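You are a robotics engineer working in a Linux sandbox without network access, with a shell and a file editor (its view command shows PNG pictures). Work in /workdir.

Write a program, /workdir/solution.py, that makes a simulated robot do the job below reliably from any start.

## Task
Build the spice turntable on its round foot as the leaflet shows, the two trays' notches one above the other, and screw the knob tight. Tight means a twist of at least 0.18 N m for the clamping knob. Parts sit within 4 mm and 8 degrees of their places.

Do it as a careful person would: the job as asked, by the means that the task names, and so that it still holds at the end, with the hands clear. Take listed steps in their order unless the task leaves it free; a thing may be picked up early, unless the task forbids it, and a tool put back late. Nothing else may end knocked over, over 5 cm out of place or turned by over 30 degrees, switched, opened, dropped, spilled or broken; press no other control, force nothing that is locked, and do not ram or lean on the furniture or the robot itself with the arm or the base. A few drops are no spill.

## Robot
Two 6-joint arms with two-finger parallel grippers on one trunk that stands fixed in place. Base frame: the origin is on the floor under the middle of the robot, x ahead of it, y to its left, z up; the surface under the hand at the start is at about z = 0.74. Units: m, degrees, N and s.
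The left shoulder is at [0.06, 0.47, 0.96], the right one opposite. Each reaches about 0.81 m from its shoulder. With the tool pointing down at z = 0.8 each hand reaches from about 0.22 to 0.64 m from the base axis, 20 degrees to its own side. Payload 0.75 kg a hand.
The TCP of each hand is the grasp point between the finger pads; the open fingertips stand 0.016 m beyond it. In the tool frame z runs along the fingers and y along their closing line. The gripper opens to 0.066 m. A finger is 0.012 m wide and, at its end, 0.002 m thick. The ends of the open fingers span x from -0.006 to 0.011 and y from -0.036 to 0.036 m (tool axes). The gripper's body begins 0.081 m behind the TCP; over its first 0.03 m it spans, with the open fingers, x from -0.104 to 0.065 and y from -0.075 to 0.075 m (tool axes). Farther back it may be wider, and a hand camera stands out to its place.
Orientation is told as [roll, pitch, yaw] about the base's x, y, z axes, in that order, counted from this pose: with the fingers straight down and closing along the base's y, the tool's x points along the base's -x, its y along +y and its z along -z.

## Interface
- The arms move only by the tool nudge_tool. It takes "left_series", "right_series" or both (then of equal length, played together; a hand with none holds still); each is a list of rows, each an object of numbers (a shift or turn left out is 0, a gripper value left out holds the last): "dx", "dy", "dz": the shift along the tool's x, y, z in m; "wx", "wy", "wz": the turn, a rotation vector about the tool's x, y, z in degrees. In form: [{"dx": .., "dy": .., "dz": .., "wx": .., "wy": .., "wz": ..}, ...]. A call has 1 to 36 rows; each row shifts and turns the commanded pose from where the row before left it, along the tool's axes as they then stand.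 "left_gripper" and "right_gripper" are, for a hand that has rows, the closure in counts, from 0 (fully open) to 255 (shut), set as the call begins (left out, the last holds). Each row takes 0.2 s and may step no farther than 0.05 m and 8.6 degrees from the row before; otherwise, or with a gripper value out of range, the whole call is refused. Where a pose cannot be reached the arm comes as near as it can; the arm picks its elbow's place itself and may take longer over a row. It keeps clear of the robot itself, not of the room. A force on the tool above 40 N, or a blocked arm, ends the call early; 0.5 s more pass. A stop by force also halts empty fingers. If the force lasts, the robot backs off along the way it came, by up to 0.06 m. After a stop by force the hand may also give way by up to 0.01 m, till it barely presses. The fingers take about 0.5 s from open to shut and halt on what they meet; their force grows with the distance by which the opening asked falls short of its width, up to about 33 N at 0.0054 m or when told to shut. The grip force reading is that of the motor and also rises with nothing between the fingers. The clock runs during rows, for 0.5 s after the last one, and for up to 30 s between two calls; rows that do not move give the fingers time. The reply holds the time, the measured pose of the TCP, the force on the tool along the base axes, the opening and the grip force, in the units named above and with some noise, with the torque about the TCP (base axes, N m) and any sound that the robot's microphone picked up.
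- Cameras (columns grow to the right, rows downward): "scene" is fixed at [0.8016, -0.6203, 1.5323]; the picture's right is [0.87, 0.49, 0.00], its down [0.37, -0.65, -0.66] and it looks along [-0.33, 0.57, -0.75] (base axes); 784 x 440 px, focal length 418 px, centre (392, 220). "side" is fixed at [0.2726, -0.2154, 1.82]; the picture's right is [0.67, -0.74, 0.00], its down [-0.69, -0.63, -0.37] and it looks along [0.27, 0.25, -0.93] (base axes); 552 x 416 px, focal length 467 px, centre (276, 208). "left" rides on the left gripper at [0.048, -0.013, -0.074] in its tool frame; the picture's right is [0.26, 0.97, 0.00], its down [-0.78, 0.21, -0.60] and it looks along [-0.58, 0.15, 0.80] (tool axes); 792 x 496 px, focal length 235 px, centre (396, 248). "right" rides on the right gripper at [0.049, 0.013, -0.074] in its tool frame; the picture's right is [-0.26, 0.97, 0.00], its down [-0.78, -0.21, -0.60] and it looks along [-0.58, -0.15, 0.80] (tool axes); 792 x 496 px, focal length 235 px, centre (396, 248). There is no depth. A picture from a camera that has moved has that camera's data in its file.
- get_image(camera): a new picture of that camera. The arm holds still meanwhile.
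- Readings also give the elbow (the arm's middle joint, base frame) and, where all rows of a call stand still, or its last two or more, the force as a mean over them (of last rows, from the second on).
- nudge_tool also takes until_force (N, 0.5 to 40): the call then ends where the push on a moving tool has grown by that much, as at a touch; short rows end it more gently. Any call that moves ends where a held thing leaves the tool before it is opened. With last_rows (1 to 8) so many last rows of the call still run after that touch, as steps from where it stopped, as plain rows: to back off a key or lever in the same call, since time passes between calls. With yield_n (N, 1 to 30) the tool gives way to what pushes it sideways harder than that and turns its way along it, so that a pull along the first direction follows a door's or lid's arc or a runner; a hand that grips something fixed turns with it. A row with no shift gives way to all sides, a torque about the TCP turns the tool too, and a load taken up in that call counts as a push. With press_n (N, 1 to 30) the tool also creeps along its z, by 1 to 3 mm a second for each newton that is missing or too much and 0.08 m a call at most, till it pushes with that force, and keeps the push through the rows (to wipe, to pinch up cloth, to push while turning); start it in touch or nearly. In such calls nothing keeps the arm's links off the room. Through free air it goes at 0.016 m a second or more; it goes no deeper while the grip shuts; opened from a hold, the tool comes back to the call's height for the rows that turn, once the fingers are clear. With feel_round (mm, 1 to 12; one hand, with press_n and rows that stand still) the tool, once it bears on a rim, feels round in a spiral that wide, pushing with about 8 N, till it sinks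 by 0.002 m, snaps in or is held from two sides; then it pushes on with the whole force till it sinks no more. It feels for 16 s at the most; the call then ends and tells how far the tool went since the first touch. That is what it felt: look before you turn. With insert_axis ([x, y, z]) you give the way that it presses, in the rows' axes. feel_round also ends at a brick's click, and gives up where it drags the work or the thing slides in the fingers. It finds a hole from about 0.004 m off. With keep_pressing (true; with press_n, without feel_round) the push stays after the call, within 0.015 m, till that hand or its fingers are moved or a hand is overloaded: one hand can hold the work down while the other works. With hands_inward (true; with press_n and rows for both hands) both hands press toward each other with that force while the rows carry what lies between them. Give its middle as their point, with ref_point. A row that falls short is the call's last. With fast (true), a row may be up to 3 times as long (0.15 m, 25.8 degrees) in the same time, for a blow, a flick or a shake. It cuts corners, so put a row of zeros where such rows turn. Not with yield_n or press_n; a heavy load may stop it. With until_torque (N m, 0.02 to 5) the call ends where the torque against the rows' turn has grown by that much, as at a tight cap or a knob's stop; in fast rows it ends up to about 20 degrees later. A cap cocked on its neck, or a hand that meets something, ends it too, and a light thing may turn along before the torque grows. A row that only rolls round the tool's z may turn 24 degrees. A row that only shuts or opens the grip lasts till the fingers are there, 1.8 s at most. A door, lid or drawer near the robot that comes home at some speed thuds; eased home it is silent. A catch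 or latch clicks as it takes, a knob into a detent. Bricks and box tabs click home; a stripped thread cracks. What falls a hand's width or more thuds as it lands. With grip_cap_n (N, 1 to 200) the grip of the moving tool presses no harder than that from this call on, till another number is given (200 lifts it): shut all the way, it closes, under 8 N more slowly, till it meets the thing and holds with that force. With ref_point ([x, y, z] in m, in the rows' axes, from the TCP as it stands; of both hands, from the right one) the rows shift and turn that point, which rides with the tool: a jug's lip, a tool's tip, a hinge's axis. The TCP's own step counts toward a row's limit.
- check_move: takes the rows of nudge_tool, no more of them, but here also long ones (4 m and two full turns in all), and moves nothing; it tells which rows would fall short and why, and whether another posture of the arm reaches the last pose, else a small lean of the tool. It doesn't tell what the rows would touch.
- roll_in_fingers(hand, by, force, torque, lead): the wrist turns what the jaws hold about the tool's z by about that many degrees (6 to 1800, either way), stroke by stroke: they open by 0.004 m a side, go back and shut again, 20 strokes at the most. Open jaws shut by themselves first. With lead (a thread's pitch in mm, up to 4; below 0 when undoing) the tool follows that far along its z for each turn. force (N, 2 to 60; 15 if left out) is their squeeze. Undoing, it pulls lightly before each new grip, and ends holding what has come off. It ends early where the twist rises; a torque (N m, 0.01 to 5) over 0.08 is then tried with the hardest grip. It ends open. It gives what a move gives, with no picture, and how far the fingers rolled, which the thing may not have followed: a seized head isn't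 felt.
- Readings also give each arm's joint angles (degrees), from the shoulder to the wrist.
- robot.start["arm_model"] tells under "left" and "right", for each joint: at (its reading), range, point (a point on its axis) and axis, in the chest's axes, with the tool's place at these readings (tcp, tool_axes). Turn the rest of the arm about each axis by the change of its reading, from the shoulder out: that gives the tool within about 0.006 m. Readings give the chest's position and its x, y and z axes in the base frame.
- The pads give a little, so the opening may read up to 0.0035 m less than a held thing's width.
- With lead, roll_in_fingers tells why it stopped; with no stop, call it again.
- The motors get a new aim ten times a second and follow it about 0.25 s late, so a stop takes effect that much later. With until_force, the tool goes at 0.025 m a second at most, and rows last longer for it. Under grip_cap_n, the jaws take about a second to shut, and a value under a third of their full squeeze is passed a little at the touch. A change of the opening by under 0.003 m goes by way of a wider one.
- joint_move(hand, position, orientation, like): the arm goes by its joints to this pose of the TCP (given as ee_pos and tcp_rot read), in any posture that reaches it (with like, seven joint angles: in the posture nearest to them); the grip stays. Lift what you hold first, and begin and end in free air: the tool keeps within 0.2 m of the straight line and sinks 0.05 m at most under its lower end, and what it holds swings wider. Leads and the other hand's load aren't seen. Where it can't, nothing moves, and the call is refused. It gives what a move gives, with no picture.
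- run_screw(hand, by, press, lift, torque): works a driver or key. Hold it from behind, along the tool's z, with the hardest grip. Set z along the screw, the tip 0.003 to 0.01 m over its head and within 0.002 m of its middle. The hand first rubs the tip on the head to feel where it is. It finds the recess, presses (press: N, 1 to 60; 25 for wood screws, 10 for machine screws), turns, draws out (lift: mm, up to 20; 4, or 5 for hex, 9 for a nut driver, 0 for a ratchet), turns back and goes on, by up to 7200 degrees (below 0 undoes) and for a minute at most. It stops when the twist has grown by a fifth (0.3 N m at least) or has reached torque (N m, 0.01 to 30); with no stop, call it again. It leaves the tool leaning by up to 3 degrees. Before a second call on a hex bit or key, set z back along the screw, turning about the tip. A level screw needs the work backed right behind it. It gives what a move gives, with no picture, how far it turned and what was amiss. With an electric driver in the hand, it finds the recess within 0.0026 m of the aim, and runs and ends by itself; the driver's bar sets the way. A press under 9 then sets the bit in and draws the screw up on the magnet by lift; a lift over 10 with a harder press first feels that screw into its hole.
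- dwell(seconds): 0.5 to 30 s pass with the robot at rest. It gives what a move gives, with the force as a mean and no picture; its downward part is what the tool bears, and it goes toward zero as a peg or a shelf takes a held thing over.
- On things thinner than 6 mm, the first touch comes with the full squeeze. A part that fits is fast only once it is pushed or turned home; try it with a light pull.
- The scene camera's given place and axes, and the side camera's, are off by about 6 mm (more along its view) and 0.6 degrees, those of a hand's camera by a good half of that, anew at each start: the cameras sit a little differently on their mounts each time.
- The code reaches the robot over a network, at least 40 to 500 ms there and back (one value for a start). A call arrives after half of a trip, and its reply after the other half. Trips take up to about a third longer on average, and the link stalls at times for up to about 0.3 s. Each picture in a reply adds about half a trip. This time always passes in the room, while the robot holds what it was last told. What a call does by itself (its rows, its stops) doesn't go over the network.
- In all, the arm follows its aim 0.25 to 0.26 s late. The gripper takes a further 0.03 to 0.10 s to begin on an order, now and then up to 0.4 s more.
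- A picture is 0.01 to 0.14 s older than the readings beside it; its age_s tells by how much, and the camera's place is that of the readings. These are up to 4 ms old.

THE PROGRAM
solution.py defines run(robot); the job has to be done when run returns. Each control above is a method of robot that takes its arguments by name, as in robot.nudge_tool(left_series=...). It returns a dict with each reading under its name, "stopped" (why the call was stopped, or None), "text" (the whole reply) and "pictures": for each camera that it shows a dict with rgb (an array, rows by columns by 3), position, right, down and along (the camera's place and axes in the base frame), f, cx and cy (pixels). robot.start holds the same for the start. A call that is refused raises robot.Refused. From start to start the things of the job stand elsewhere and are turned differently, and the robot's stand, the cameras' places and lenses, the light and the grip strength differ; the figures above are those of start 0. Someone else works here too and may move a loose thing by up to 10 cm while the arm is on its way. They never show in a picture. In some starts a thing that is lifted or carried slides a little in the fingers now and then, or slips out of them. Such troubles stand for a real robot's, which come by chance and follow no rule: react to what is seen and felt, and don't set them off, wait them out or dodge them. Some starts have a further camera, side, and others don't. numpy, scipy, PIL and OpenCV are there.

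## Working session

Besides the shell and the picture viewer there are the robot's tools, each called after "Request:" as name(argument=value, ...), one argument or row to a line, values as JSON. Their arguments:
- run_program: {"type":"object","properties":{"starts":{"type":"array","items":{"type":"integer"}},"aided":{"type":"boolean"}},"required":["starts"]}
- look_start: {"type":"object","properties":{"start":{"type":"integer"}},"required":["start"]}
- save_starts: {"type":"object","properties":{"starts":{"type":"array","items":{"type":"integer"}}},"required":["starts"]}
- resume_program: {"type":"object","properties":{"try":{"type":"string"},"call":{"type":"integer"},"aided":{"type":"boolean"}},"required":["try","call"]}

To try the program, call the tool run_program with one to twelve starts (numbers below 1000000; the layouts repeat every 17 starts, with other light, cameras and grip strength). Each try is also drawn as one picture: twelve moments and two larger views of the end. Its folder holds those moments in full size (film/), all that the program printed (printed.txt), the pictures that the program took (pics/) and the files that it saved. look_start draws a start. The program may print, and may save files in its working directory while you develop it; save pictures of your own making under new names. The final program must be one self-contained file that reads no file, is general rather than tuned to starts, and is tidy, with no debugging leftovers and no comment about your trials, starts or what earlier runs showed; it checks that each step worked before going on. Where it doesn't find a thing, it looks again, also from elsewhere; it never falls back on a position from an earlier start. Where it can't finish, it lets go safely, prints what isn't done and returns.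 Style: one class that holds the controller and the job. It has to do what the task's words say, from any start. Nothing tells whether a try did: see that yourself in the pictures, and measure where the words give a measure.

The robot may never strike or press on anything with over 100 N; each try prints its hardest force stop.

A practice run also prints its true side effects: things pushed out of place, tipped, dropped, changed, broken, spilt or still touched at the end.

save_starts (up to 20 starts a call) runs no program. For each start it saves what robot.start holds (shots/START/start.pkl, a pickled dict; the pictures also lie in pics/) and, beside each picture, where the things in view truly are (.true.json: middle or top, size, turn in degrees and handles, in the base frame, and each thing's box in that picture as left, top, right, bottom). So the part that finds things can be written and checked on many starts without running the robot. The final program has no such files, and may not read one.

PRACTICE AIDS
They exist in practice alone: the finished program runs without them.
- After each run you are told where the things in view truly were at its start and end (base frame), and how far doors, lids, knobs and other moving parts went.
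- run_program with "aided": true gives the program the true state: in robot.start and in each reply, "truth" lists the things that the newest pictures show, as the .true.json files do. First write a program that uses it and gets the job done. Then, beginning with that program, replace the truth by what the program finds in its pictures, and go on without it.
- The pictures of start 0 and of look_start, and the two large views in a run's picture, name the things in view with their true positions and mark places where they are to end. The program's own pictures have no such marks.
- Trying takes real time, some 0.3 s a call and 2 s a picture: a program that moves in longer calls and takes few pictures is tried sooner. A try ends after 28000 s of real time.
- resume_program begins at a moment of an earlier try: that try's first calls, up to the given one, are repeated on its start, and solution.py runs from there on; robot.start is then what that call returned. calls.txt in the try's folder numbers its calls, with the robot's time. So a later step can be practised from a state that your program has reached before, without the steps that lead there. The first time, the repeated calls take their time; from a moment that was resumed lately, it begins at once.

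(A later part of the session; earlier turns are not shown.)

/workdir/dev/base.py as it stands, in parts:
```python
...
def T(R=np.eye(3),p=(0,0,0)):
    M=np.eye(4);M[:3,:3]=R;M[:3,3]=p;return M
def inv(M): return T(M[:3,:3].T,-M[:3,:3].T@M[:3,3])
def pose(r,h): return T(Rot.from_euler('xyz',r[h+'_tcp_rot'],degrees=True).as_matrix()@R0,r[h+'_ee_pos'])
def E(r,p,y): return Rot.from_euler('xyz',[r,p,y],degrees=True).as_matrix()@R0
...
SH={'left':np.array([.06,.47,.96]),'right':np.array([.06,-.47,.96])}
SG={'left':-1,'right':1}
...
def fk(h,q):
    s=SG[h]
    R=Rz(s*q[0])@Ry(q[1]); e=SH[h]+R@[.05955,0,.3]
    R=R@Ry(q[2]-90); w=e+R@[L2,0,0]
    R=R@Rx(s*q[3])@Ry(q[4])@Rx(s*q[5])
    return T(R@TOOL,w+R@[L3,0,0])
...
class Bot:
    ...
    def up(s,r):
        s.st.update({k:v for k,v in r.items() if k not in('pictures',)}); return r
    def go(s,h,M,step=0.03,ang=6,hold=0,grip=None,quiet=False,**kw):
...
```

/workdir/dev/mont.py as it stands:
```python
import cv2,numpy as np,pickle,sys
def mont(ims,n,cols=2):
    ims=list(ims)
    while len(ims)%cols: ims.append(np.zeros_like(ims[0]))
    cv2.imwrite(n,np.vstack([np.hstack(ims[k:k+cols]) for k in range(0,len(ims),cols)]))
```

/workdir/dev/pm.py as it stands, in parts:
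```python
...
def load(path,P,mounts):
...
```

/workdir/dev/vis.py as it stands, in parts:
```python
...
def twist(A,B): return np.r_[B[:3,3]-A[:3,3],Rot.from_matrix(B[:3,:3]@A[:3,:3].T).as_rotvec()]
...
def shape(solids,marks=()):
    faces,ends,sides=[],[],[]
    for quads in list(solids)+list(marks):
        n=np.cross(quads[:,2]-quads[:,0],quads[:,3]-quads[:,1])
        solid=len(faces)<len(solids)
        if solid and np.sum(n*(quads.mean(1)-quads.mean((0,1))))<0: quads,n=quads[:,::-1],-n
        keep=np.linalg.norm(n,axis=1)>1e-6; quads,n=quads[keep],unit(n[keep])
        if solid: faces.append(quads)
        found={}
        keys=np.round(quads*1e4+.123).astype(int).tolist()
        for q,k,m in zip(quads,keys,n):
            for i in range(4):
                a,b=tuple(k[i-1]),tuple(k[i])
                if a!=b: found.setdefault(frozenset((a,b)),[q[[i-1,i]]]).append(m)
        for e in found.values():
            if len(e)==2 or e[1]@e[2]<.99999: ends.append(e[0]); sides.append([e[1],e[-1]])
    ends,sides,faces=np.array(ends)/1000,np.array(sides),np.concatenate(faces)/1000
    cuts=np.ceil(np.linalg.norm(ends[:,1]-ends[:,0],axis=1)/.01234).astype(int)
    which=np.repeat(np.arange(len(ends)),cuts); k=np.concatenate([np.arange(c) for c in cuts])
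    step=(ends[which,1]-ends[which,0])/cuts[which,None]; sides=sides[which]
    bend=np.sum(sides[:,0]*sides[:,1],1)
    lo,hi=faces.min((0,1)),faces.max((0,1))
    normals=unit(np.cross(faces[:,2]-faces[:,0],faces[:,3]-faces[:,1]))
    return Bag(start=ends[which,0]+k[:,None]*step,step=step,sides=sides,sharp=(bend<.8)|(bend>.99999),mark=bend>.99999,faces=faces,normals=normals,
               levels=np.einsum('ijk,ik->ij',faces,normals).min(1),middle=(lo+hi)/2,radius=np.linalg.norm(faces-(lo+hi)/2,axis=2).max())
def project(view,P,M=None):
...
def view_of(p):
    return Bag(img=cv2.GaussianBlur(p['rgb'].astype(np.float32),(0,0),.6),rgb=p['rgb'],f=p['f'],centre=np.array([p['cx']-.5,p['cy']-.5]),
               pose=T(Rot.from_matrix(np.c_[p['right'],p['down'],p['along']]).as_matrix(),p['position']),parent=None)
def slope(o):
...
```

```bash
cd /workdir; export OMP_NUM_THREADS=1; python -c "
import sys;sys.path.insert(0,'dev')
from vis import *
np.set_printoptions(suppress=True,linewidth=220,precision=2)
K=pickle.load(open('dev/kin.pkl','rb'))
def jac(h,q): return np.array([twist(fk(h,q),fk(h,q+np.eye(6)[j]*1e-3*(SG[h] if j in(0,3,5) else 1)))/np.radians(1e-3) for j in range(6)]).T
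W=np.array([1/.0005]*3+[1/.001]*3)
for (s,h),D in K.items():
  for mode in (0,1,2):
    A=[];b=[]
    for q,read,true,*_ in D:
        J=jac(h,q); R=read[:3,:3]; p=read[:3,3]-SH[h]
        tau=-(J[:3].T+np.cross(J[3:].T,-.11*R[:,2]-.02*R[:,0]))[:,2]
        Bs=np.eye(6); Bs[:3,3:]=np.cross(np.eye(3),p).T
        A.append(np.c_[J,J*tau,np.kron(np.eye(2),R),Bs,J*np.tanh(tau/.005)]*W[:,None]); b.append(twist(read,true)*W)
    A=np.vstack(A);b=np.concatenate(b)
    sig=np.r_[[.06]*6,[.1 if mode else 1e-6]*6,[.001]*3,[.004]*3,[.002]*3,[.002]*3,[1e-6]*3,[.01 if mode==2 else 1e-6]*3]; w=np.ones(len(b))
    for i in range(5):
        x=np.linalg.solve(A.T@(A*w[:,None])+np.diag(sig**-2),A.T@(w*b)); r=b-A@x; w=1/(1+(r/2)**2)
    print(s,h,'off',np.degrees(x[:6]),'comp',np.degrees(x[7:12]),'play',np.degrees(x[27:]),'tool',x[12:15]*1e3,'base',x[18:21]*1e3,'res',np.median(np.abs(r)).round(2))
"
```

```text
2 left off [-0.1   0.24 -0.14  0.63 -0.78 -0.29] comp [-0. -0. -0. -0.  0.] play [ 0. -0.  0.] tool [ 0.34 -0.2  -0.09] base [-3.78 -1.17  0.81] res 0.37
2 left off [-0.1   0.39 -0.04  0.61 -0.77 -0.29] comp [-0.21 -0.54 -0.18  0.07  1.97] play [ 0. -0.  0.] tool [ 0.34 -0.22 -0.07] base [-4.05 -1.01  0.86] res 0.39
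2 left off [-0.1   0.39 -0.03  0.62 -0.77 -0.29] comp [-0.21 -0.59 -0.35  0.16  0.11] play [ 0.01 -0.    0.04] tool [ 0.33 -0.22 -0.07] base [-4.07 -1.01  0.88] res 0.35
2 right off [-0.81  0.05  0.04  2.44 -0.29  1.3 ] comp [-0. -0. -0.  0. -0.] play [-0.  0. -0.] tool [ 0.26 -0.04 -0.63] base [-0.66 -1.52  1.08] res 0.45
2 right off [-0.82  0.1   0.29  2.45 -0.29  1.29] comp [-0.08 -1.01 -0.41  1.02 -3.46] play [-0. -0. -0.] tool [ 0.26 -0.05 -0.65] base [-0.84 -1.55  1.02] res 0.43
2 right off [-0.82  0.1   0.27  2.45 -0.29  1.29] comp [-0.07 -0.92 -0.33  1.05  0.27] play [-0.   -0.01 -0.06] tool [ 0.28 -0.05 -0.64] base [-0.82 -1.54  1.08] res 0.45
11 left off [ 0.49 -0.33  0.08 -1.47  0.23  1.73] comp [-0. -0.  0. -0. -0.] play [ 0. -0. -0.] tool [-0.03 -0.13 -0.25] base [0.69 1.28 0.69] res 0.37
11 left off [ 0.49 -0.34  0.34 -1.49  0.24  1.74] comp [ 0.03 -0.9   0.1  -0.02 -0.78] play [ 0.  0. -0.] tool [-0.01 -0.13 -0.22] base [0.68 1.33 0.7 ] res 0.35
11 left off [ 0.49 -0.34  0.34 -1.49  0.24  1.74] comp [ 0.04 -0.88 -0.01 -0.1  -0.04] play [ 0.01  0.   -0.01] tool [-0.02 -0.13 -0.23] base [0.68 1.32 0.71] res 0.34
11 right off [-1.14  0.02  0.17  3.3  -1.77  2.31] comp [ 0. -0. -0. -0.  0.] play [-0. -0.  0.] tool [ 0.57 -0.45 -1.16] base [-5.28 -1.69  1.21] res 0.55
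11 right off [-1.13 -0.17  0.55  3.3  -1.75  2.31] comp [ 0.25 -1.19 -0.68  0.24  1.77] play [-0. -0.  0.] tool [ 0.69 -0.45 -1.24] base [-5.08 -1.64  0.81] res 0.53
11 right off [-1.14 -0.22  0.63  3.31 -1.74  2.31] comp [ 0.3  -1.45 -0.61  1.26 -0.06] play [-0.   -0.04  0.03] tool [ 0.71 -0.45 -1.2 ] base [-5.11 -1.63  0.82] res 0.56
19 left off [-0.15  0.21 -0.12  0.64 -0.8  -0.41] comp [-0. -0. -0. -0. -0.] play [-0.  0. -0.] tool [ 0.26 -0.16  0.14] base [-3.7  -0.78  1.02] res 0.44
19 left off [-0.14  0.38 -0.14  0.62 -0.77 -0.39] comp [-0.28 -0.25 -0.67 -0.54 -0.55] play [ 0.  0. -0.] tool [ 0.29 -0.2   0.07] base [-4.02 -0.61  0.88] res 0.4
19 left off [-0.15  0.37 -0.16  0.63 -0.78 -0.39] comp [-0.26 -0.15 -0.77 -1.18  0.08] play [ 0.01  0.03 -0.01] tool [ 0.28 -0.2   0.06] base [-4.   -0.62  0.87] res 0.37
19 right off [-0.73  0.    0.08  2.42 -0.29  1.34] comp [-0. -0. -0. -0. -0.] play [ 0. -0. -0.] tool [ 0.45  0.11 -1.39] base [-0.26 -2.2   0.9 ] res 0.52
19 right off [-0.73 -0.05  0.31  2.43 -0.27  1.33] comp [ 0.04 -0.82 -0.89 -0.24 -5.22] play [ 0. -0. -0.] tool [ 0.55  0.1  -1.49] base [-0.26 -2.2   0.59] res 0.51
19 right off [-0.72 -0.06  0.34  2.43 -0.28  1.34] comp [ 0.07 -0.88 -1.28  0.41  0.4 ] play [ 0.03 -0.02 -0.09] tool [ 0.52  0.08 -1.46] base [-0.21 -2.26  0.75] res 0.49
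```

```bash
cd /workdir; cat > src/10_geometry.py <<'EOF'
"""Builds the spice turntable with two soft arms.

Edge models of the parts are fitted to the camera pictures. One Kalman filter holds the places
of all parts together with the errors of the arms and cameras, so every look also calibrates
the robot. Each step of the leaflet is planned, carried out, looked at and, if need be, redone.
Lengths are in metres and angles in radians, except in the drawings of the parts (millimetres).
"""
from functools import lru_cache
from itertools import product
from types import SimpleNamespace as Record

import cv2
import numpy as np
from numpy.linalg import norm
from scipy.sparse.csgraph import dijkstra
from scipy.spatial.transform import Rotation

MM, DEG = 1e-3, np.pi / 180
X, Y, Z = np.eye(3)
TABLE = 0.74


# ---------------------------------------------------------------- poses

def unit(vectors):
    return vectors / np.maximum(norm(vectors, axis=-1, keepdims=True), 1e-12)


def shift(offset):
    """The pose (or stack of poses) that shifts by an offset."""
    offset = np.asarray(offset, float)
    pose = np.tile(np.eye(4), offset.shape[:-1] + (1, 1))
    pose[..., :3, 3] = offset
    return pose


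def turn(axis, angle=1.0):
    """The pose (or stack of poses) that turns by the rotation vector axis * angle."""
    vector = np.asarray(angle, float)[..., None] * axis
    pose = shift(np.zeros(vector.shape))
    matrices = Rotation.from_rotvec(vector.reshape(-1, 3)).as_matrix()
    pose[..., :3, :3] = matrices.reshape(vector.shape + (3,))
    return pose


def inverse(pose):
    back = np.array(pose)
    back[..., :3, :3] = np.swapaxes(pose[..., :3, :3], -1, -2)
    back[..., :3, 3:] = -back[..., :3, :3] @ pose[..., :3, 3:]
    return back


def carry(pose, points):
    """Points given in a pose's own axes, in the axes that the pose is given in."""
    if np.ndim(points) == 1:
        return pose[..., :3, :3] @ points + pose[..., :3, 3]
    return points @ np.swapaxes(pose[..., :3, :3], -1, -2) + pose[..., None, :3, 3]


def from_twist(twist):
    return shift(twist[..., :3]) @ turn(twist[..., 3:])


def to_twist(pose):
    return np.concatenate([pose[..., :3, 3], Rotation.from_matrix(pose[..., :3, :3]).as_rotvec()], -1)


def between(start, end, count):
    """Evenly spaced poses on the straight way from one pose to another."""
    return start @ from_twist(np.linspace(0, 1, count)[:, None] * to_twist(inverse(start) @ end))


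def wrap(angle, period=2 * np.pi):
    return (angle + period / 2) % period - period / 2


def yaw_of(pose):
    return np.arctan2(pose[..., 1, 0] - pose[..., 0, 1], pose[..., 0, 0] + pose[..., 1, 1])


def tilt_of(pose):
    return np.arccos(np.clip(pose[..., 2, 2], -1, 1))


def upright(pose):
    return shift(pose[..., :3, 3]) @ turn(Z, yaw_of(pose))


def doubt(across, along, tilt, spin):
    """Standard deviations of a pose, from millimetres across and along its z, and degrees."""
    return np.array([across * MM, across * MM, along * MM, tilt * DEG, tilt * DEG, spin * DEG])


# ---------------------------------------------------------------- the arm

JOINT_AXES = np.array([Z, Y, Y, X, Y, X])
JOINT_STEPS = shift([(0, 0, 0), (0, 0, 0), (0.05955, 0, 0.3), (0.3, 0, 0), (0, 0, 0), (0, 0, 0)])
UPPER_ARM, ELBOW_SET, FOREARM, HAND = np.hypot(0.05955, 0.3), np.arctan2(0.05955, 0.3), 0.3, 0.1997
FLANGE = shift(HAND * X) @ turn(Y, 90 * DEG)
# The range in use keeps clear of the stretched elbow and the straight wrist.
JOINT_LOW = np.array([-100, -70, -63, -150, 14, -166]) * DEG
JOINT_HIGH = np.array([100, 85, 75, 150, 120, 166]) * DEG
JOINT_FRICTION = np.array([0.24, 0.56, 0.44, 0.08, 0.08, 0.24]) * DEG
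JOINT_SAG = np.array([0, 3.0, -1.5, 0, 0, 0]) * DEG
OPEN = 0.066


def joint_steps(joints):
    return JOINT_STEPS @ turn(JOINT_AXES, joints)


def chain(steps):
    """The poses of a chain's links from the steps between them."""
    links = np.array(steps)
    for k in range(1, links.shape[-3]):
        links[..., k, :, :] = links[..., k - 1, :, :] @ links[..., k, :, :]
    return links


def tool_pose(joints):
    """The tool of an ideal arm, seen from its shoulder."""
    return chain(joint_steps(joints))[..., 5, :, :] @ FLANGE


def joints_for(pose):
    """The inverse of tool_pose; a pose out of reach gives a stretched elbow."""
    wrist = pose[..., :3, 3] - HAND * pose[..., :3, 2]
    span = np.clip(norm(wrist, axis=-1), 0.02, UPPER_ARM + FOREARM - 1e-9)
    waist = np.arctan2(wrist[..., 1], wrist[..., 0])
    rise = np.arccos((span ** 2 + UPPER_ARM ** 2 - FOREARM ** 2) / (2 * span * UPPER_ARM))
    shoulder = np.arctan2(norm(wrist[..., :2], axis=-1), wrist[..., 2]) - rise - ELBOW_SET
    bend = np.arccos((span ** 2 - UPPER_ARM ** 2 - FOREARM ** 2) / (2 * UPPER_ARM * FOREARM))
    elbow = bend + ELBOW_SET - np.pi / 2
    rest = turn(Y, -shoulder - elbow) @ turn(Z, -waist) @ pose @ inverse(FLANGE)
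    return np.stack([waist, shoulder, elbow, np.arctan2(rest[..., 1, 0], -rest[..., 2, 0]),
                     np.arccos(np.clip(rest[..., 0, 0], -1, 1)),
                     np.arctan2(rest[..., 0, 1], rest[..., 0, 2])], -1)


def strain(joints):
    """0 for an easy posture, growing to about 1 at the end of the range, infinite beyond."""
    room = np.minimum(joints - JOINT_LOW, JOINT_HIGH - joints)
    return np.where(room.min(-1) > 0, np.exp(-np.abs(room) / (10 * DEG)).sum(-1), np.inf)


def sag(joints):
    """How far the joints hang below their command."""
    return norm(carry(tool_pose(joints), -0.1 * Z)[..., :2], axis=-1)[..., None] * JOINT_SAG


EOF
cat > src/20_shapes.py <<'EOF'
# ---------------------------------------------------------------- drawings of the parts (mm)

def circle(radius, z, count=48):
    angles = np.arange(count) * 2 * np.pi / count
    return np.c_[radius * np.cos(angles), radius * np.sin(angles), np.full(count, z)]


def square(half, z, count=48):
    ring = circle(1.0, z, count)
    ring[:, :2] *= half / np.abs(ring[:, :2]).max(1, keepdims=True)
    return ring


def loft(rings, caps=False, closed=True):
    """The four-cornered faces of a skin stretched over rings of points."""
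    rings = np.array(rings, float)
    if caps:
        middles = np.broadcast_to(rings.mean(1, keepdims=True), rings.shape)
        rings = np.concatenate([middles[:1], rings, middles[-1:]])
    low, high = rings[:-1], rings[1:]
    faces = np.stack([low, np.roll(low, -1, 1), np.roll(high, -1, 1), high], 2)
    return (faces if closed else faces[:, :-1]).reshape(-1, 4, 3)


def lathe(profile, count=48):
    return loft([circle(radius, z, count) for radius, z in profile])


def three_quarters(profile):
    return loft([circle(radius, z, 96)[:73] for radius, z in profile], closed=False)


def sleeve(profile):
    """A turned body with the square hole that fits the pole."""
    outside = [circle(radius, z) for radius, z in profile]
    return loft(outside + [square(8.4, profile[-1][1]), square(8.4, 0), outside[0]])


def box(x0, x1, y0, y1, z0, z1):
    return loft([[(x0, y0, z), (x1, y0, z), (x1, y1, z), (x0, y1, z)] for z in (z0, z1)], caps=True)


def make_shape(solids, marks=(), rings=(), boxes=(), notch=False):
    """Faces and edges for seeing a thing, rings (r0, r1, z0, z1) and boxes for keeping clear of it."""
    faces, ends, sides = [], [], []
    for number, quads in enumerate([*solids, *marks]):
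        normals = np.cross(quads[:, 2] - quads[:, 0], quads[:, 3] - quads[:, 1])
        if np.sum(normals * (quads.mean(1) - quads.mean((0, 1)))) < 0:
            quads, normals = quads[:, ::-1], -normals
        real = norm(normals, axis=1) > 1e-6
        quads, normals, edges = quads[real], unit(normals[real]), {}
        if number < len(solids):
            faces.append(quads)
        for quad, keys, normal in zip(quads, np.round(quads * 1e4 + 0.123).tolist(), normals):
            for k in range(4):
                if keys[k - 1] != keys[k]:
                    key = frozenset((tuple(keys[k - 1]), tuple(keys[k])))
                    edges.setdefault(key, [quad[[k - 1, k]]]).append(normal)
        for line, *around in edges.values():
            if len(around) == 1 or around[0] @ around[1] < 0.99999:
                ends.append(line)
                sides.append([around[0], around[-1]])
    ends, faces = np.array(ends) * MM, np.concatenate(faces) * MM
    cuts = np.ceil(norm(ends[:, 1] - ends[:, 0], axis=1) / 0.0123).astype(int)
    which, piece = np.repeat(np.arange(len(ends)), cuts), np.concatenate([np.arange(n) for n in cuts])
    step, sides = (ends[which, 1] - ends[which, 0]) / cuts[which, None], np.array(sides)[which]
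    bend = np.sum(sides[:, 0] * sides[:, 1], 1)
    normals = unit(np.cross(faces[:, 2] - faces[:, 0], faces[:, 3] - faces[:, 1]))
    middle = (faces.min((0, 1)) + faces.max((0, 1))) / 2
    start = ends[which, 0] + piece[:, None] * step
    return Record(start=start, step=step, sides=sides, sharp=bend < 0.8, mark=bend > 0.99999, faces=faces,
                  normals=normals, levels=np.einsum("ijk,ik->ij", faces, normals).min(1), middle=middle,
                  radius=norm(faces - middle, axis=2).max(), height=faces[..., 2].max(),
                  points=thin_out(start, 90), notch=notch,
                  rings=np.reshape(rings, (-1, 2, 2)) * MM, boxes=np.reshape(boxes, (-1, 3, 2)) * MM)


def thin_out(points, count):
    """So many of the points, lying far apart."""
    gaps, chosen = norm(points - points.mean(0), axis=1) + 1, []
    for _ in range(min(count, len(points))):
        chosen.append(points[gaps.argmax()])
        gaps = np.minimum(gaps, norm(points - chosen[-1], axis=1))
    return np.array(chosen)


def finger_y(z, outer):
    """How far a finger's inner (0) or outer (1) face lies outside the opening at its tip."""
    return 7.75 * (15.6 - z) / 75 + outer * np.interp(z, [-42, -30, -20, -3.5, 16], [19, 18.2, 14.7, 9.1, 1.8])


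def draw_finger(side):
    def arc(x, z, radius, angles):
        return [(x + radius * np.cos(a * DEG), z + radius * np.sin(a * DEG)) for a in angles]

    def line(a, b, heights):
        return [(np.interp(z, [a[1], b[1]], [a[0], b[0]]), z) for z in heights]

    def ring(points, outer):
        return [(x, side * finger_y(z, outer), z) for x, z in points]

    bulge, heel = (-90, -60, -35, -10, 10, 28, 45), arc(-19.56, -52.4, 6.6, (167, 190, 215, 240, 270))
    back, front, neck = (-1.4, 15.8), (8.4, 15.8), (19.3, -38.8)
    peak, rear, knee = (2.15, -1.8), (-17.6, -55.7), (10.4, -43.3)
    edge = [back, *line(heel[0], back, (-3.5, -20, -30, -42)), *heel, *arc(18.8, -49.9, 9.1, bulge),
            (23.9, -43.7), neck, *line(neck, front, (-30, -20, -3.5)), front]
    window = [peak, peak, *line(rear, peak, (-20, -30, -42)), *[rear] * 5, *arc(18.1, -54, 1.7, bulge),
              knee, knee, *line(knee, peak, (-30, -20)), peak, peak]
    root = [(-19.2, -80), (19.2, -80), (19.2, -59), (-19.2, -59)]
    hole = lathe([(1.1, 0), (0, 0)], 12)[..., [0, 2, 1]]
    return make_shape([loft([ring(edge, 0), ring(edge, 1), ring(window, 1), ring(window, 0), ring(edge, 0)]),
                       loft([ring(root, 0), ring(root, 1)], caps=True)],
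                      [hole + (x, side * finger_y(-62.1, 0), -62.1) for x in (-12.1, 0, 12.1)])


def draw_tray():
    walls = [(15, 105, 0, 2.6, 0, 26), (-2.6, 0, -105, -15, 0, 26)]
    guides = [guide for (a, b), (c, d) in product(((24, 36), (86.4, 98.4)), ((2.9, 6.9), (-6.9, -2.9)))
              for guide in ((c, d, a, b, 4, 14.4), (-b, -a, c, d, 4, 14.4))]
    dish = three_quarters([(12, 0), (105, 0), (105, 26), (102.5, 26), (102.5, 4), (12, 4)])
    return make_shape([dish, sleeve([(17, 0), (17, 24)])] + [box(*block) for block in walls + guides],
                      rings=[(-17, 17, 0, 24), (0, 105, 0, 4), (102.5, 105, 0, 26)], boxes=walls + guides, notch=True)


def draw_board(side):
    blocks = [(-150, 150, -165, 165, 0, 12)]
    blocks += [(side * x + a, side * x + b, c - 115, d - 115, 12, 24) for x, (a, b), (c, d)
               in product((-60, -115), ((3.3, 11), (-11, -3.3)), ((20.2, 35.8), (-35.8, -20.2)))]
    return make_shape([box(*block) for block in blocks], boxes=blocks)


def draw_support():
    fin = loft([[(16.1, y, 1.5), (29, y, 16), (29, y, 25.5), (16.1, y, 25.5)] for y in (-4.9, 4.9)], caps=True)
    fins = [carry(turn(Z, k * np.pi / 2), fin) for k in range(4)]
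    return make_shape([sleeve([(16.1, 0), (24.1, 16), (24.1, 26)])] + fins, rings=[(-24, 24, 12, 26), (-19, 19, 0, 12)],
                      boxes=[(-29, 29, -5, 5, 12, 25.5), (-5, 5, -29, 29, 12, 25.5)])


def draw_pole():
    return make_shape([lathe([(0, 0), (10, 0), (10, 35), (17, 35), (17, 39), (0, 39)], 32),
                       loft([square(8, 39, 8), square(8, 211, 8), square(5.5, 214.5, 8)], caps=True),
                       lathe([(0, 214.5), (4.8, 214.5), (4.8, 230), (0, 230)], 24)],
                      rings=[(-10, 10, 0, 35), (-17, 17, 35, 39), (-5, 5, 210, 230)], boxes=[(-8, 8, -8, 8, 39, 213)])


def draw_knob():
    return make_shape([lathe([(0, 0), (10.8, 0), (10.8, 7.8), (20.6, 7.8), (20.6, 21.6), (17.1, 21.6), (17.1, 24), (0, 24)])],
                      rings=[(-20.8, 20.8, 7.8, 24), (-11, 11, 0, 8)])


def draw_foot():
    profile = [(0, 0), (69.6, 0), (69.6, 11.3), (29, 16.2), (29, 46), (22.4, 46), (22.4, 40.2), (10.2, 40.2), (10.2, 15), (0, 15)]
    return make_shape([lathe(profile, 64)], rings=[(-70, 70, 0, 13), (-50, 50, 0, 16), (-29, 29, 0, 46)])


def draw_bearing():
    return make_shape([lathe([(21.4, 0), (21.4, 16), (10.95, 16), (10.95, 0), (21.4, 0)])],
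                      [lathe([(19.05, z), (13.4, z)]) for z in (0, 16)], rings=[(-22, 22, 0, 16)])


def draw_spacer(radius, height):
    return make_shape([sleeve([(radius, 0), (radius, height)])], rings=[(-radius, radius, 0, height)])


def draw_block(*size):
    return make_shape([box(*size)], boxes=[size])


DRAWINGS = {
    "foot": draw_foot, "bearing": draw_bearing, "pole": draw_pole, "support": draw_support,
    "tray": draw_tray, "knob": draw_knob, "divider": lambda: draw_block(-40, 40, -2.2, 2.2, 0, 38),
    "tube": lambda: draw_spacer(14.5, 60), "collar": lambda: draw_spacer(16, 16),
    "left board": lambda: draw_board(1), "right board": lambda: draw_board(-1),
    "near finger": lambda: draw_finger(-1), "far finger": lambda: draw_finger(1),
}


@lru_cache(None)
def shape_of(kind):
    return DRAWINGS[kind]()


def box_distance(points, limits):
    out = np.abs(points - limits.mean(1)) - (limits[:, 1] - limits[:, 0]) / 2
    return norm(np.maximum(out, 0), axis=1) + np.minimum(out.max(1), 0)


def distance(shape, points):
    """How far points lie outside a shape. A notch cuts all rings but the first."""
    section = np.c_[np.hypot(points[:, 0], points[:, 1]), points[:, 2]]
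    gaps = [box_distance(section, ring) for ring in shape.rings]
    if shape.notch:
        gaps[1:] = [np.maximum(gap, np.minimum(points[:, 0], -points[:, 1])) for gap in gaps[1:]]
    return np.min(gaps + [box_distance(points, block) for block in shape.boxes], 0)


@lru_cache(None)
def hand_balls(side, opening_mm):
    """Balls (x, y, z, radius) in the tool's axes that cover the fingers, the gripper and its cameras."""
    balls = []
    for z, sign, outer in product((15.8, 12, 8, 3, -2, -8, -15, -22, -30, -39, -50, -62), (-1, 1), (0, 1)):
        back, front = np.interp(z, [-51, 15.8], [-26, -1.4]), np.interp(z, [-50, -39, 15.8], [28, 19.3, 8.4])
        balls += [(x, sign * (opening_mm / 2 + finger_y(z, outer)), z, 0)
                  for x in np.linspace(back, front, 2 if z > -10 else 3)]
    balls += [(x, y, -97, 17) for x, y in product((-16, 14), np.linspace(-60, 60, 7))]
    balls += [(x, y, z, 16) for (x, z), y in product(((-95, -111), (-77, -120), (-55, -128)), (-10, 10))]
    balls += [(51, -13 * side, -79, 17), (36, -13 * side, -92, 16), (0, 0, -130, 38), (0, 0, -165, 36)]
    return np.array(balls) * MM


EOF
cat > src/30_image.py <<'EOF'
# ---------------------------------------------------------------- edges in pictures

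def project(view, points):
    """Pixels and depths of points."""
    local = (points - view.pose[:3, 3]) @ view.pose[:3, :3]
    return local[..., :2] / np.maximum(local[..., 2:], MM) * view.focal + view.centre, local[..., 2]


def in_picture(view, pixels, depth):
    rows, columns = view.image.shape[:2]
    across, down = pixels[..., 0], pixels[..., 1]
    return (depth > 4 * MM) & (across > 3) & (across < columns - 4) & (down > 3) & (down < rows - 4)


def sample(image, pixels):
    """The image's values at an array of pixels with three axes."""
    return cv2.remap(image, pixels.astype(np.float32), None, cv2.INTER_LINEAR, borderMode=cv2.BORDER_REPLICATE)


def hidden(eye, points, blockers):
    """Which points lie behind one of the blockers (shape, pose), seen from the eye."""
    result = np.zeros(len(points), bool)
    far, rays = norm(points - eye, axis=1), unit(points - eye)
    for shape, pose in blockers:
        middle = carry(pose, shape.middle) - eye
        miss = norm(rays * np.clip(rays @ middle, 0, far)[:, None] - middle, axis=1)
        near = np.flatnonzero(~result & (miss < shape.radius))
        if len(near):
            back = inverse(pose)
            own_eye, own = carry(back, eye), carry(back, points[near])
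            front = shape.normals @ own_eye > shape.levels
            corners = shape.faces[front] - own_eye
            walls = unit(np.cross(corners, np.roll(corners, -1, 1))).astype(np.float32)
            hit = own @ shape.normals[front].T < shape.levels[front] - 0.3 * MM
            for k in range(4):
                hit &= (own - own_eye).astype(np.float32) @ walls[:, k].T <= 1e-7
            result[near] = hit.any(1)
    return result


def behind_balls(eye, points, balls):
    rays, offsets = unit(points - eye), balls[:, :3] - eye
    along = np.clip(rays @ offsets.T, 0, None)
    hit = np.sum(offsets ** 2, 1) - along ** 2 < balls[:, 3] ** 2
    return (hit & (along < norm(points - eye, axis=1)[:, None])).any(1)


def showing_edges(shape, eye):
    """The edges that can show to an eye in the shape's axes, and which of all lie on its rim."""
    facing = np.einsum("ijk,ik->ij", shape.sides, unit(eye - shape.start))
    rim = (facing[:, 0] > 0) != (facing[:, 1] > 0)
    return np.flatnonzero(rim | shape.mark | (shape.sharp & (facing.min(1) > 0.08))), rim


def outline(view, shape, pose, blockers, most=420):
    """Points spread along the visible edges of a shape, with the edges' normals in the picture."""
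    eye = view.pose[:3, 3]
    edges, rim = showing_edges(shape, carry(inverse(pose), eye))
    first = project(view, carry(pose, shape.start[edges]))
    last = project(view, carry(pose, shape.start[edges] + shape.step[edges]))
    shown = (in_picture(view, *first) | in_picture(view, *last)) & (np.minimum(first[1], last[1]) > 4 * MM)
    edges, runs = edges[shown], (last[0] - first[0])[shown]
    lengths = norm(runs, axis=1)
    gap, ends = max(2.5, lengths.sum() / most), np.cumsum(lengths)
    marks = np.arange(gap / 2, lengths.sum() - 1e-6, gap)
    which = np.searchsorted(ends, marks)
    part = 1 - (ends[which] - marks) / lengths[which]
    local = shape.start[edges[which]] + part[:, None] * shape.step[edges[which]]
    points = carry(pose, local)
    keep = in_picture(view, *project(view, points)) & ~behind_balls(eye, points, view.balls)
    keep[keep] = ~hidden(eye, points[keep], blockers)
    which = which[keep]
    return Record(local=local[keep], normal=unit(runs[which])[:, ::-1] * (1, -1), rim=rim[edges[which]], gap=gap)


def seek_edges(view, pixels, normals, spread):
    """How far along each normal the likeliest edge lies, and how clear it is (0 to 1)."""
    steps = np.arange(-int(2.5 * spread + 3), int(2.5 * spread + 3) + 1)
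    lines = pixels[:, None] + steps[:, None] * normals[:, None]
    aside = 1.2 * normals[:, None, ::-1] * (1, -1)
    left, middle, right = (sample(view.image, lines + k * aside) for k in (-1, 0, 1))
    profile = (left + middle + right) / 3
    slope = np.sqrt(np.mean((profile[:, 2:] - profile[:, :-2]) ** 2, 2))
    askew = np.sqrt(np.mean((right - left) ** 2, 2))[:, 2:-2]
    before, here, after, steps = slope[:, :-2], slope[:, 1:-1], slope[:, 2:], steps[2:-2]
    clear = here / (2.5 + 0.035 * profile[:, 2:-2].mean(2))
    peaks = (here >= before) & (here > after) & (clear > 0.7) & (askew < here)
    score = peaks * np.sqrt(np.minimum(clear, 8)) * np.exp(-0.5 * (steps / spread) ** 2)
    best = np.arange(len(pixels)), score.argmax(1)
    curve = np.minimum(before[best] - 2 * here[best] + after[best], -1e-6)
    offsets = steps[best[1]] + np.clip(0.5 * (before[best] - after[best]) / curve, -0.5, 0.5)
    return offsets, np.clip(clear[best] / 2, 0, 1) * peaks[best]


def edge_field(view, scale):
    """Where the picture, shrunk by a scale, has edges: their normals with the angle doubled."""
    if scale not in view.fields:
        image = cv2.resize(view.image, None, fx=1 / scale, fy=1 / scale, interpolation=cv2.INTER_AREA)
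        across, down = cv2.Sobel(image, -1, 1, 0) / 4, cv2.Sobel(image, -1, 0, 1) / 4
        xx, yy, xy = (across * across).mean(2), (down * down).mean(2), (across * down).mean(2)
        field = np.dstack([xx - yy, 2 * xy]) / (xx + yy + (5 + 0.07 * image.mean(2)) ** 2)[..., None]
        view.fields[scale] = cv2.GaussianBlur(field, (0, 0), 1.2)
    return view.fields[scale]


def doubled(normals):
    return np.stack([normals[..., 0] ** 2 - normals[..., 1] ** 2, 2 * normals[..., 0] * normals[..., 1]], -1)


def pixel_slopes(view, points):
    """Pixels and depths of points, and how the pixels follow a small twist of the points."""
    pixels, depth = project(view, points)
    axes = view.pose[:3, :3].T
    slopes = (view.focal * axes[:2] - (pixels - view.centre)[..., None] * axes[2]) / depth[:, None, None]
    return pixels, depth, np.concatenate([slopes, np.cross(points[:, None], slopes)], 2)


EOF
cat > src/40_filter.py <<'EOF'
class TurntableBuilder:
    """The controller and the job."""

    def __init__(self, robot):
        self.robot = robot
        self.random = np.random.default_rng(0)
        self.nodes, self.things, self.arms, self.cameras = [], [], [], {}
        self.errors, self.covariance = np.zeros((0, 4, 4)), np.zeros((0, 0))
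        for name, side in (("left", 1), ("right", -1)):
            self.arms.append(self.add_arm(name, side))
        for name, picture in robot.start["pictures"].items():
            if name not in self.cameras:
                self.cameras[name] = self.add_node(None, self.camera_pose(picture), doubt(5, 9, 0.5, 0.5), arm=None)

    # ------------------------------------------------------------ the filter

    def add_node(self, parent, step, deviations, **more):
        """A pose in the filter: its parent's pose, then a known step, then an estimated error."""
        node = Record(slot=len(self.nodes), parent=parent, step=step, **more)
        self.nodes.append(node)
        self.errors = np.concatenate([self.errors, [np.eye(4)]])
        self.covariance = np.pad(self.covariance, (0, 6))
        self.loosen(node, deviations)
        return node

    def add_arm(self, name, side):
        start = self.robot.start
        arm = Record(name=name, side=side, links=[], held=None, joints=None, drag=np.zeros(6),
                     shoulder=shift((0.06, 0.47 * side, 0.96)))
        arm.base = self.add_node(None, arm.shoulder, doubt(3, 3, 0.1, 0.1))
        for axis in JOINT_AXES:
            deviations = doubt(0.4, 0.4, 0.05, 0.05) + np.r_[0, 0, 0, axis] * (2.5 if axis[0] else 1.0) * DEG
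            arm.links.append(self.add_node((arm.links or [arm.base])[-1], np.eye(4), deviations))
        arm.hand = self.add_node(arm.links[-1], FLANGE, HAND_WOBBLE)
        arm.fingers = [self.add_node(arm.hand, np.eye(4), np.zeros(6), kind=kind, shape=shape_of(kind))
                       for kind in ("near finger", "far finger")]
        self.read_arm(arm, start)
        arm.command, arm.bias = arm.joints - 0.4 * sag(arm.joints), 0.6 * sag(arm.joints)
        picture = start["pictures"].get(name) or self.robot.get_image(camera=name)["pictures"][name]
        mount = inverse(arm.shoulder @ tool_pose(arm.joints)) @ self.camera_pose(picture)
        self.cameras[name] = self.add_node(arm.hand, mount, doubt(2.5, 3.5, 0.3, 0.3), arm=arm)
        return arm

    def add_thing(self, kind, pose, deviations):
        thing = self.add_node(None, pose, deviations, kind=kind, shape=shape_of(kind), known=True, built=False, misses=0)
        self.things.append(thing)
        return thing

    def pose(self, node):
        return np.eye(4) if node is None else self.pose(node.parent) @ node.step @ self.errors[node.slot]

    @staticmethod
    def span(node):
        return slice(6 * node.slot, 6 * node.slot + 6)

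    def loosen(self, node, deviations):
        self.covariance[self.span(node), self.span(node)] += np.diag(np.square(deviations))

    def fade(self, node, keep, deviations):
        """Keeps only a share of what is known about a node's error."""
        self.errors[node.slot] = from_twist(keep * to_twist(self.errors[node.slot]))
        self.covariance[self.span(node)] *= keep
        self.covariance[:, self.span(node)] *= keep
        self.loosen(node, deviations * np.sqrt(1 - keep ** 2))

    def assume(self, thing, parent, pose, deviations):
        """Takes a thing to be at a pose, riding on a parent from now on."""
        thing.parent, thing.step, thing.known, thing.misses = parent, inverse(self.pose(parent)) @ pose, True, 0
        self.fade(thing, 0, deviations)

    def motion(self, node):
        """How a node moves, as a twist about the base's origin, with each error in the filter."""
        result = np.zeros((6, len(self.covariance)))
        while node is not None:
            pose, block = self.pose(node), result[:, self.span(node)]
            block[:3, :3] = block[3:, 3:] = pose[:3, :3]
            block[:3, 3:] = np.cross(pose[:3, 3], pose[:3, :3].T).T
            node = node.parent
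        return result

    def read_arm(self, arm, reply):
        reading = shift(reply[arm.name + "_ee_pos"])
        reading[:3, :3] = Rotation.from_euler("xyz", reply[arm.name + "_tcp_rot"], degrees=True).as_matrix() * (-1, 1, -1)
        self.set_reading(arm, reading)
        arm.width, arm.force = reply[arm.name + "_width"], np.array(reply[arm.name + "_force"])
        for finger, sign in zip(arm.fingers, (-1, 1)):
            finger.step = shift(sign * arm.width / 2 * Y)

    def set_reading(self, arm, reading):
        joints = joints_for(inverse(arm.shoulder) @ reading)
        if arm.joints is not None:
            self.fade(arm.hand, np.exp(-0.02 - np.abs(joints - arm.joints).max() / 0.6), HAND_WOBBLE)
        arm.joints = joints
        for link, step in zip(arm.links, joint_steps(joints)):
            link.step = step

    # ------------------------------------------------------------ seeing

    @staticmethod
    def camera_pose(picture):
        pose = shift(picture["position"])
        pose[:3, :3] = Rotation.from_matrix(np.c_[picture["right"], picture["down"], picture["along"]]).as_matrix()
        return pose

    def take_view(self, name, picture=None):
        picture = picture or self.robot.get_image(camera=name)["pictures"][name]
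        camera = self.cameras[name]
        if camera.arm:
            self.set_reading(camera.arm, self.camera_pose(picture) @ inverse(camera.step))
        view = Record(name=name, camera=camera, focal=picture["f"], fields={},
                      centre=np.array([picture["cx"], picture["cy"]]) - 0.5,
                      image=cv2.GaussianBlur(np.asarray(picture["rgb"], np.float32), (0, 0), 0.6))
        balls = np.concatenate([self.arm_balls(arm, arm.joints[None], arm.width)[0]
                                for arm in self.arms if arm is not camera.arm])
        view.balls = balls[balls[:, 3] > 0]
        self.aim_views([view])
        return view

    def aim_views(self, views):
        """Brings views up to date with the filter; one that has lost its camera stays as it was."""
        for view in views:
            if view.camera:
                view.pose = self.pose(view.camera)
                view.fingers = [(finger.shape, self.pose(finger)) for arm in self.arms for finger in arm.fingers]

    def trace(self, things, views):
        """The outlines of things in the views that show them."""
        blockers = [(thing.shape, self.pose(thing)) for thing in self.things if thing.known]
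        traces = []
        for view, thing in product(views, things):
            trace = outline(view, thing.shape, self.pose(thing), view.fingers + blockers)
            trace.view, trace.thing = view, thing
            if len(trace.local) >= 12:
                traces.append(trace)
        return traces

    def match(self, traces):
        """The share of the outlines that lies on edges of the pictures."""
        found = total = 1e-9
        for trace in traces:
            pixels, depth = project(trace.view, carry(self.pose(trace.thing), trace.local))
            offsets, clear = seek_edges(trace.view, pixels, trace.normal, 1.2)
            weights = np.where(trace.rim, 1.0, 0.5)
            slack = np.minimum(0.8 + 0.25 * MM * trace.view.focal / depth, 2)
            found += np.sum(weights * np.minimum(1.5 * clear, 1) * (np.abs(offsets) < slack))
            total += weights.sum()
        return found / (total + 4)

    def sweep(self, traces, size):
        """A coarse search, through all that the filter allows, for where the outlines meet edges."""
        probes = []
        for trace in traces:
            some = slice(None, None, len(trace.local) // 100 + 1)
            pixels, _, slopes = pixel_slopes(trace.view, carry(self.pose(trace.thing), trace.local[some]))
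            probes.append((trace.view, pixels, slopes @ trace.lever, doubled(trace.normal[some])))
        blur = max(np.median(norm(slopes, axis=(1, 2))) for _, _, slopes, _ in probes)
        if blur < 2.5:
            return np.zeros(size)
        tries = self.random.normal(size=(int(np.clip(100 * blur, 400, 2500)), size))
        for scale in [s for s in (16, 16, 8, 8, 8, 4, 4, 4) if s < blur / 2] + [2, 2, 2, 1, 1]:
            score = -0.15 * np.sum(tries ** 2, 1)
            for view, pixels, slopes, normals in probes:
                moved = pixels + (tries @ slopes.reshape(-1, size).T).reshape(len(tries), -1, 2)
                score += np.sum(sample(edge_field(view, scale), (moved + 0.5) / scale - 0.5) * normals, (1, 2))
            best = tries[np.argsort(-score)[:20]]
            scatter = self.random.normal(size=(400, 20)) @ (best - best.mean(0)) / 6
            tries = np.r_[best, best[self.random.integers(0, 20, 400)] + scatter]
        return best[0]

    def fit(self, things, views, need=0.5):
        """Fits things to views and returns the match (None if out of sight). The filter takes in a good fit."""
        traces = self.trace(things, views)
        if not traces:
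            return None
        motions = {(id(t.view), t.thing.slot): self.motion(t.thing) - self.motion(t.view.camera) for t in traces}
        stacked = np.concatenate(list(motions.values()))
        sizes, ways = np.linalg.eigh(stacked @ self.covariance @ stacked.T)
        gain = self.covariance @ stacked.T @ ways[:, sizes > 1e-13] / np.sqrt(sizes[sizes > 1e-13])
        before, size = self.errors, gain.shape[1]

        def apply(change):
            self.errors = before @ from_twist((gain @ change).reshape(-1, 6))
            self.aim_views(views)

        def with_levers(found):
            found = [t for t in found if (id(t.view), t.thing.slot) in motions]
            for t in found:
                t.lever = motions[id(t.view), t.thing.slot] @ gain
            return found

        change = self.sweep(with_levers(traces), size)
        for spread, anew in ((3, change.any()), (2.5, False), (2, False), (1.5, True), (1.2, False), (1.2, False)):
            apply(change)
            traces = with_levers(self.trace(things, views)) if anew else traces
            information, pull = np.eye(size), -change
            for trace in traces:
                pixels, depth, slopes = pixel_slopes(trace.view, carry(self.pose(trace.thing), trace.local))
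                slopes = np.einsum("ij,ijk->ik", trace.normal, slopes) @ trace.lever
                offsets, clear = seek_edges(trace.view, pixels, trace.normal, spread)
                noise = 0.3 ** 2 + (0.12 * MM * trace.view.focal / depth) ** 2
                weights = clear / (1 + offsets ** 2 / (0.3 * spread ** 2 + 3 * noise)) ** 2
                weights *= min(1, 30 / max(weights.sum(), 1)) / noise
                information += slopes.T @ (slopes * weights[:, None])
                pull = pull + slopes.T @ (weights * offsets)
            change = change + np.linalg.solve(information, pull)
        apply(change)
        quality = self.match(traces) if change @ change < 30 + size else 0.0
        if quality >= need:
            self.covariance -= gain @ (np.eye(size) - np.linalg.inv(information)) @ gain.T
        else:
            apply(np.zeros(size))
        return quality

EOF
cat > src/35_tables.py <<'EOF'
HAND_WOBBLE = doubt(0.5, 0.5, 0.12, 0.15)


EOF
cat > src/50_motion.py <<'EOF'
    # ------------------------------------------------------------ reaching and keeping clear

    def links_at(self, arm, joints):
        """The true poses of the arm's links at joint readings, with the tool's as the last."""
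        links = self.pose(arm.base) @ chain(joint_steps(joints) @ self.errors[[link.slot for link in arm.links]])
        links[..., 5, :, :] = links[..., 5, :, :] @ FLANGE @ self.errors[arm.hand.slot]
        return links

    def tool_at(self, arm, joints):
        return self.links_at(arm, joints)[..., 5, :, :]

    def solve(self, arm, poses):
        """The joint readings at which the tool is truly at the poses."""
        back = inverse(arm.shoulder)
        joints = wanted = joints_for(back @ poses)
        for _ in range(3):
            joints = joints + wrap(wanted - joints_for(back @ self.tool_at(arm, joints)))
        return joints

    def arm_balls(self, arm, postures, opening, load=None):
        """For each posture, balls that cover the arm and the points of its load."""
        links = self.links_at(arm, postures)
        own = hand_balls(arm.side, round(opening / MM))
        if load is not None:
            own = np.r_[own, np.c_[load, np.zeros(len(load))]]
        centres = np.concatenate([carry(links[:, 5], own[:, :3]),
                                  carry(links[:, 2], np.linspace(0, FOREARM, 9)[:, None] * X)], 1)
        radii = np.broadcast_to(np.r_[own[:, 3], [0.04] * 9], centres.shape[:2])
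        return np.dstack([centres, radii])

    def gaps(self, balls, ignore=(), table=True):
        """How far each ball is from the table and the things on it, counted up to 5 cm."""
        flat = balls.reshape(-1, 4)
        result = np.minimum(flat[:, 2] - flat[:, 3] - TABLE, 0.05) if table else np.full(len(flat), 0.05)
        for thing in self.things:
            if thing.known and thing not in ignore:
                points = carry(inverse(self.pose(thing)), flat[:, :3])
                reach = flat[:, 3] + 0.05
                near = np.flatnonzero((points[:, 2] < thing.shape.height + reach)
                                      & (np.hypot(points[:, 0], points[:, 1]) < thing.shape.radius + reach))
                if len(near):
                    result[near] = np.minimum(result[near], distance(thing.shape, points[near]) - flat[near, 3])
        return result.reshape(balls.shape[:-1])

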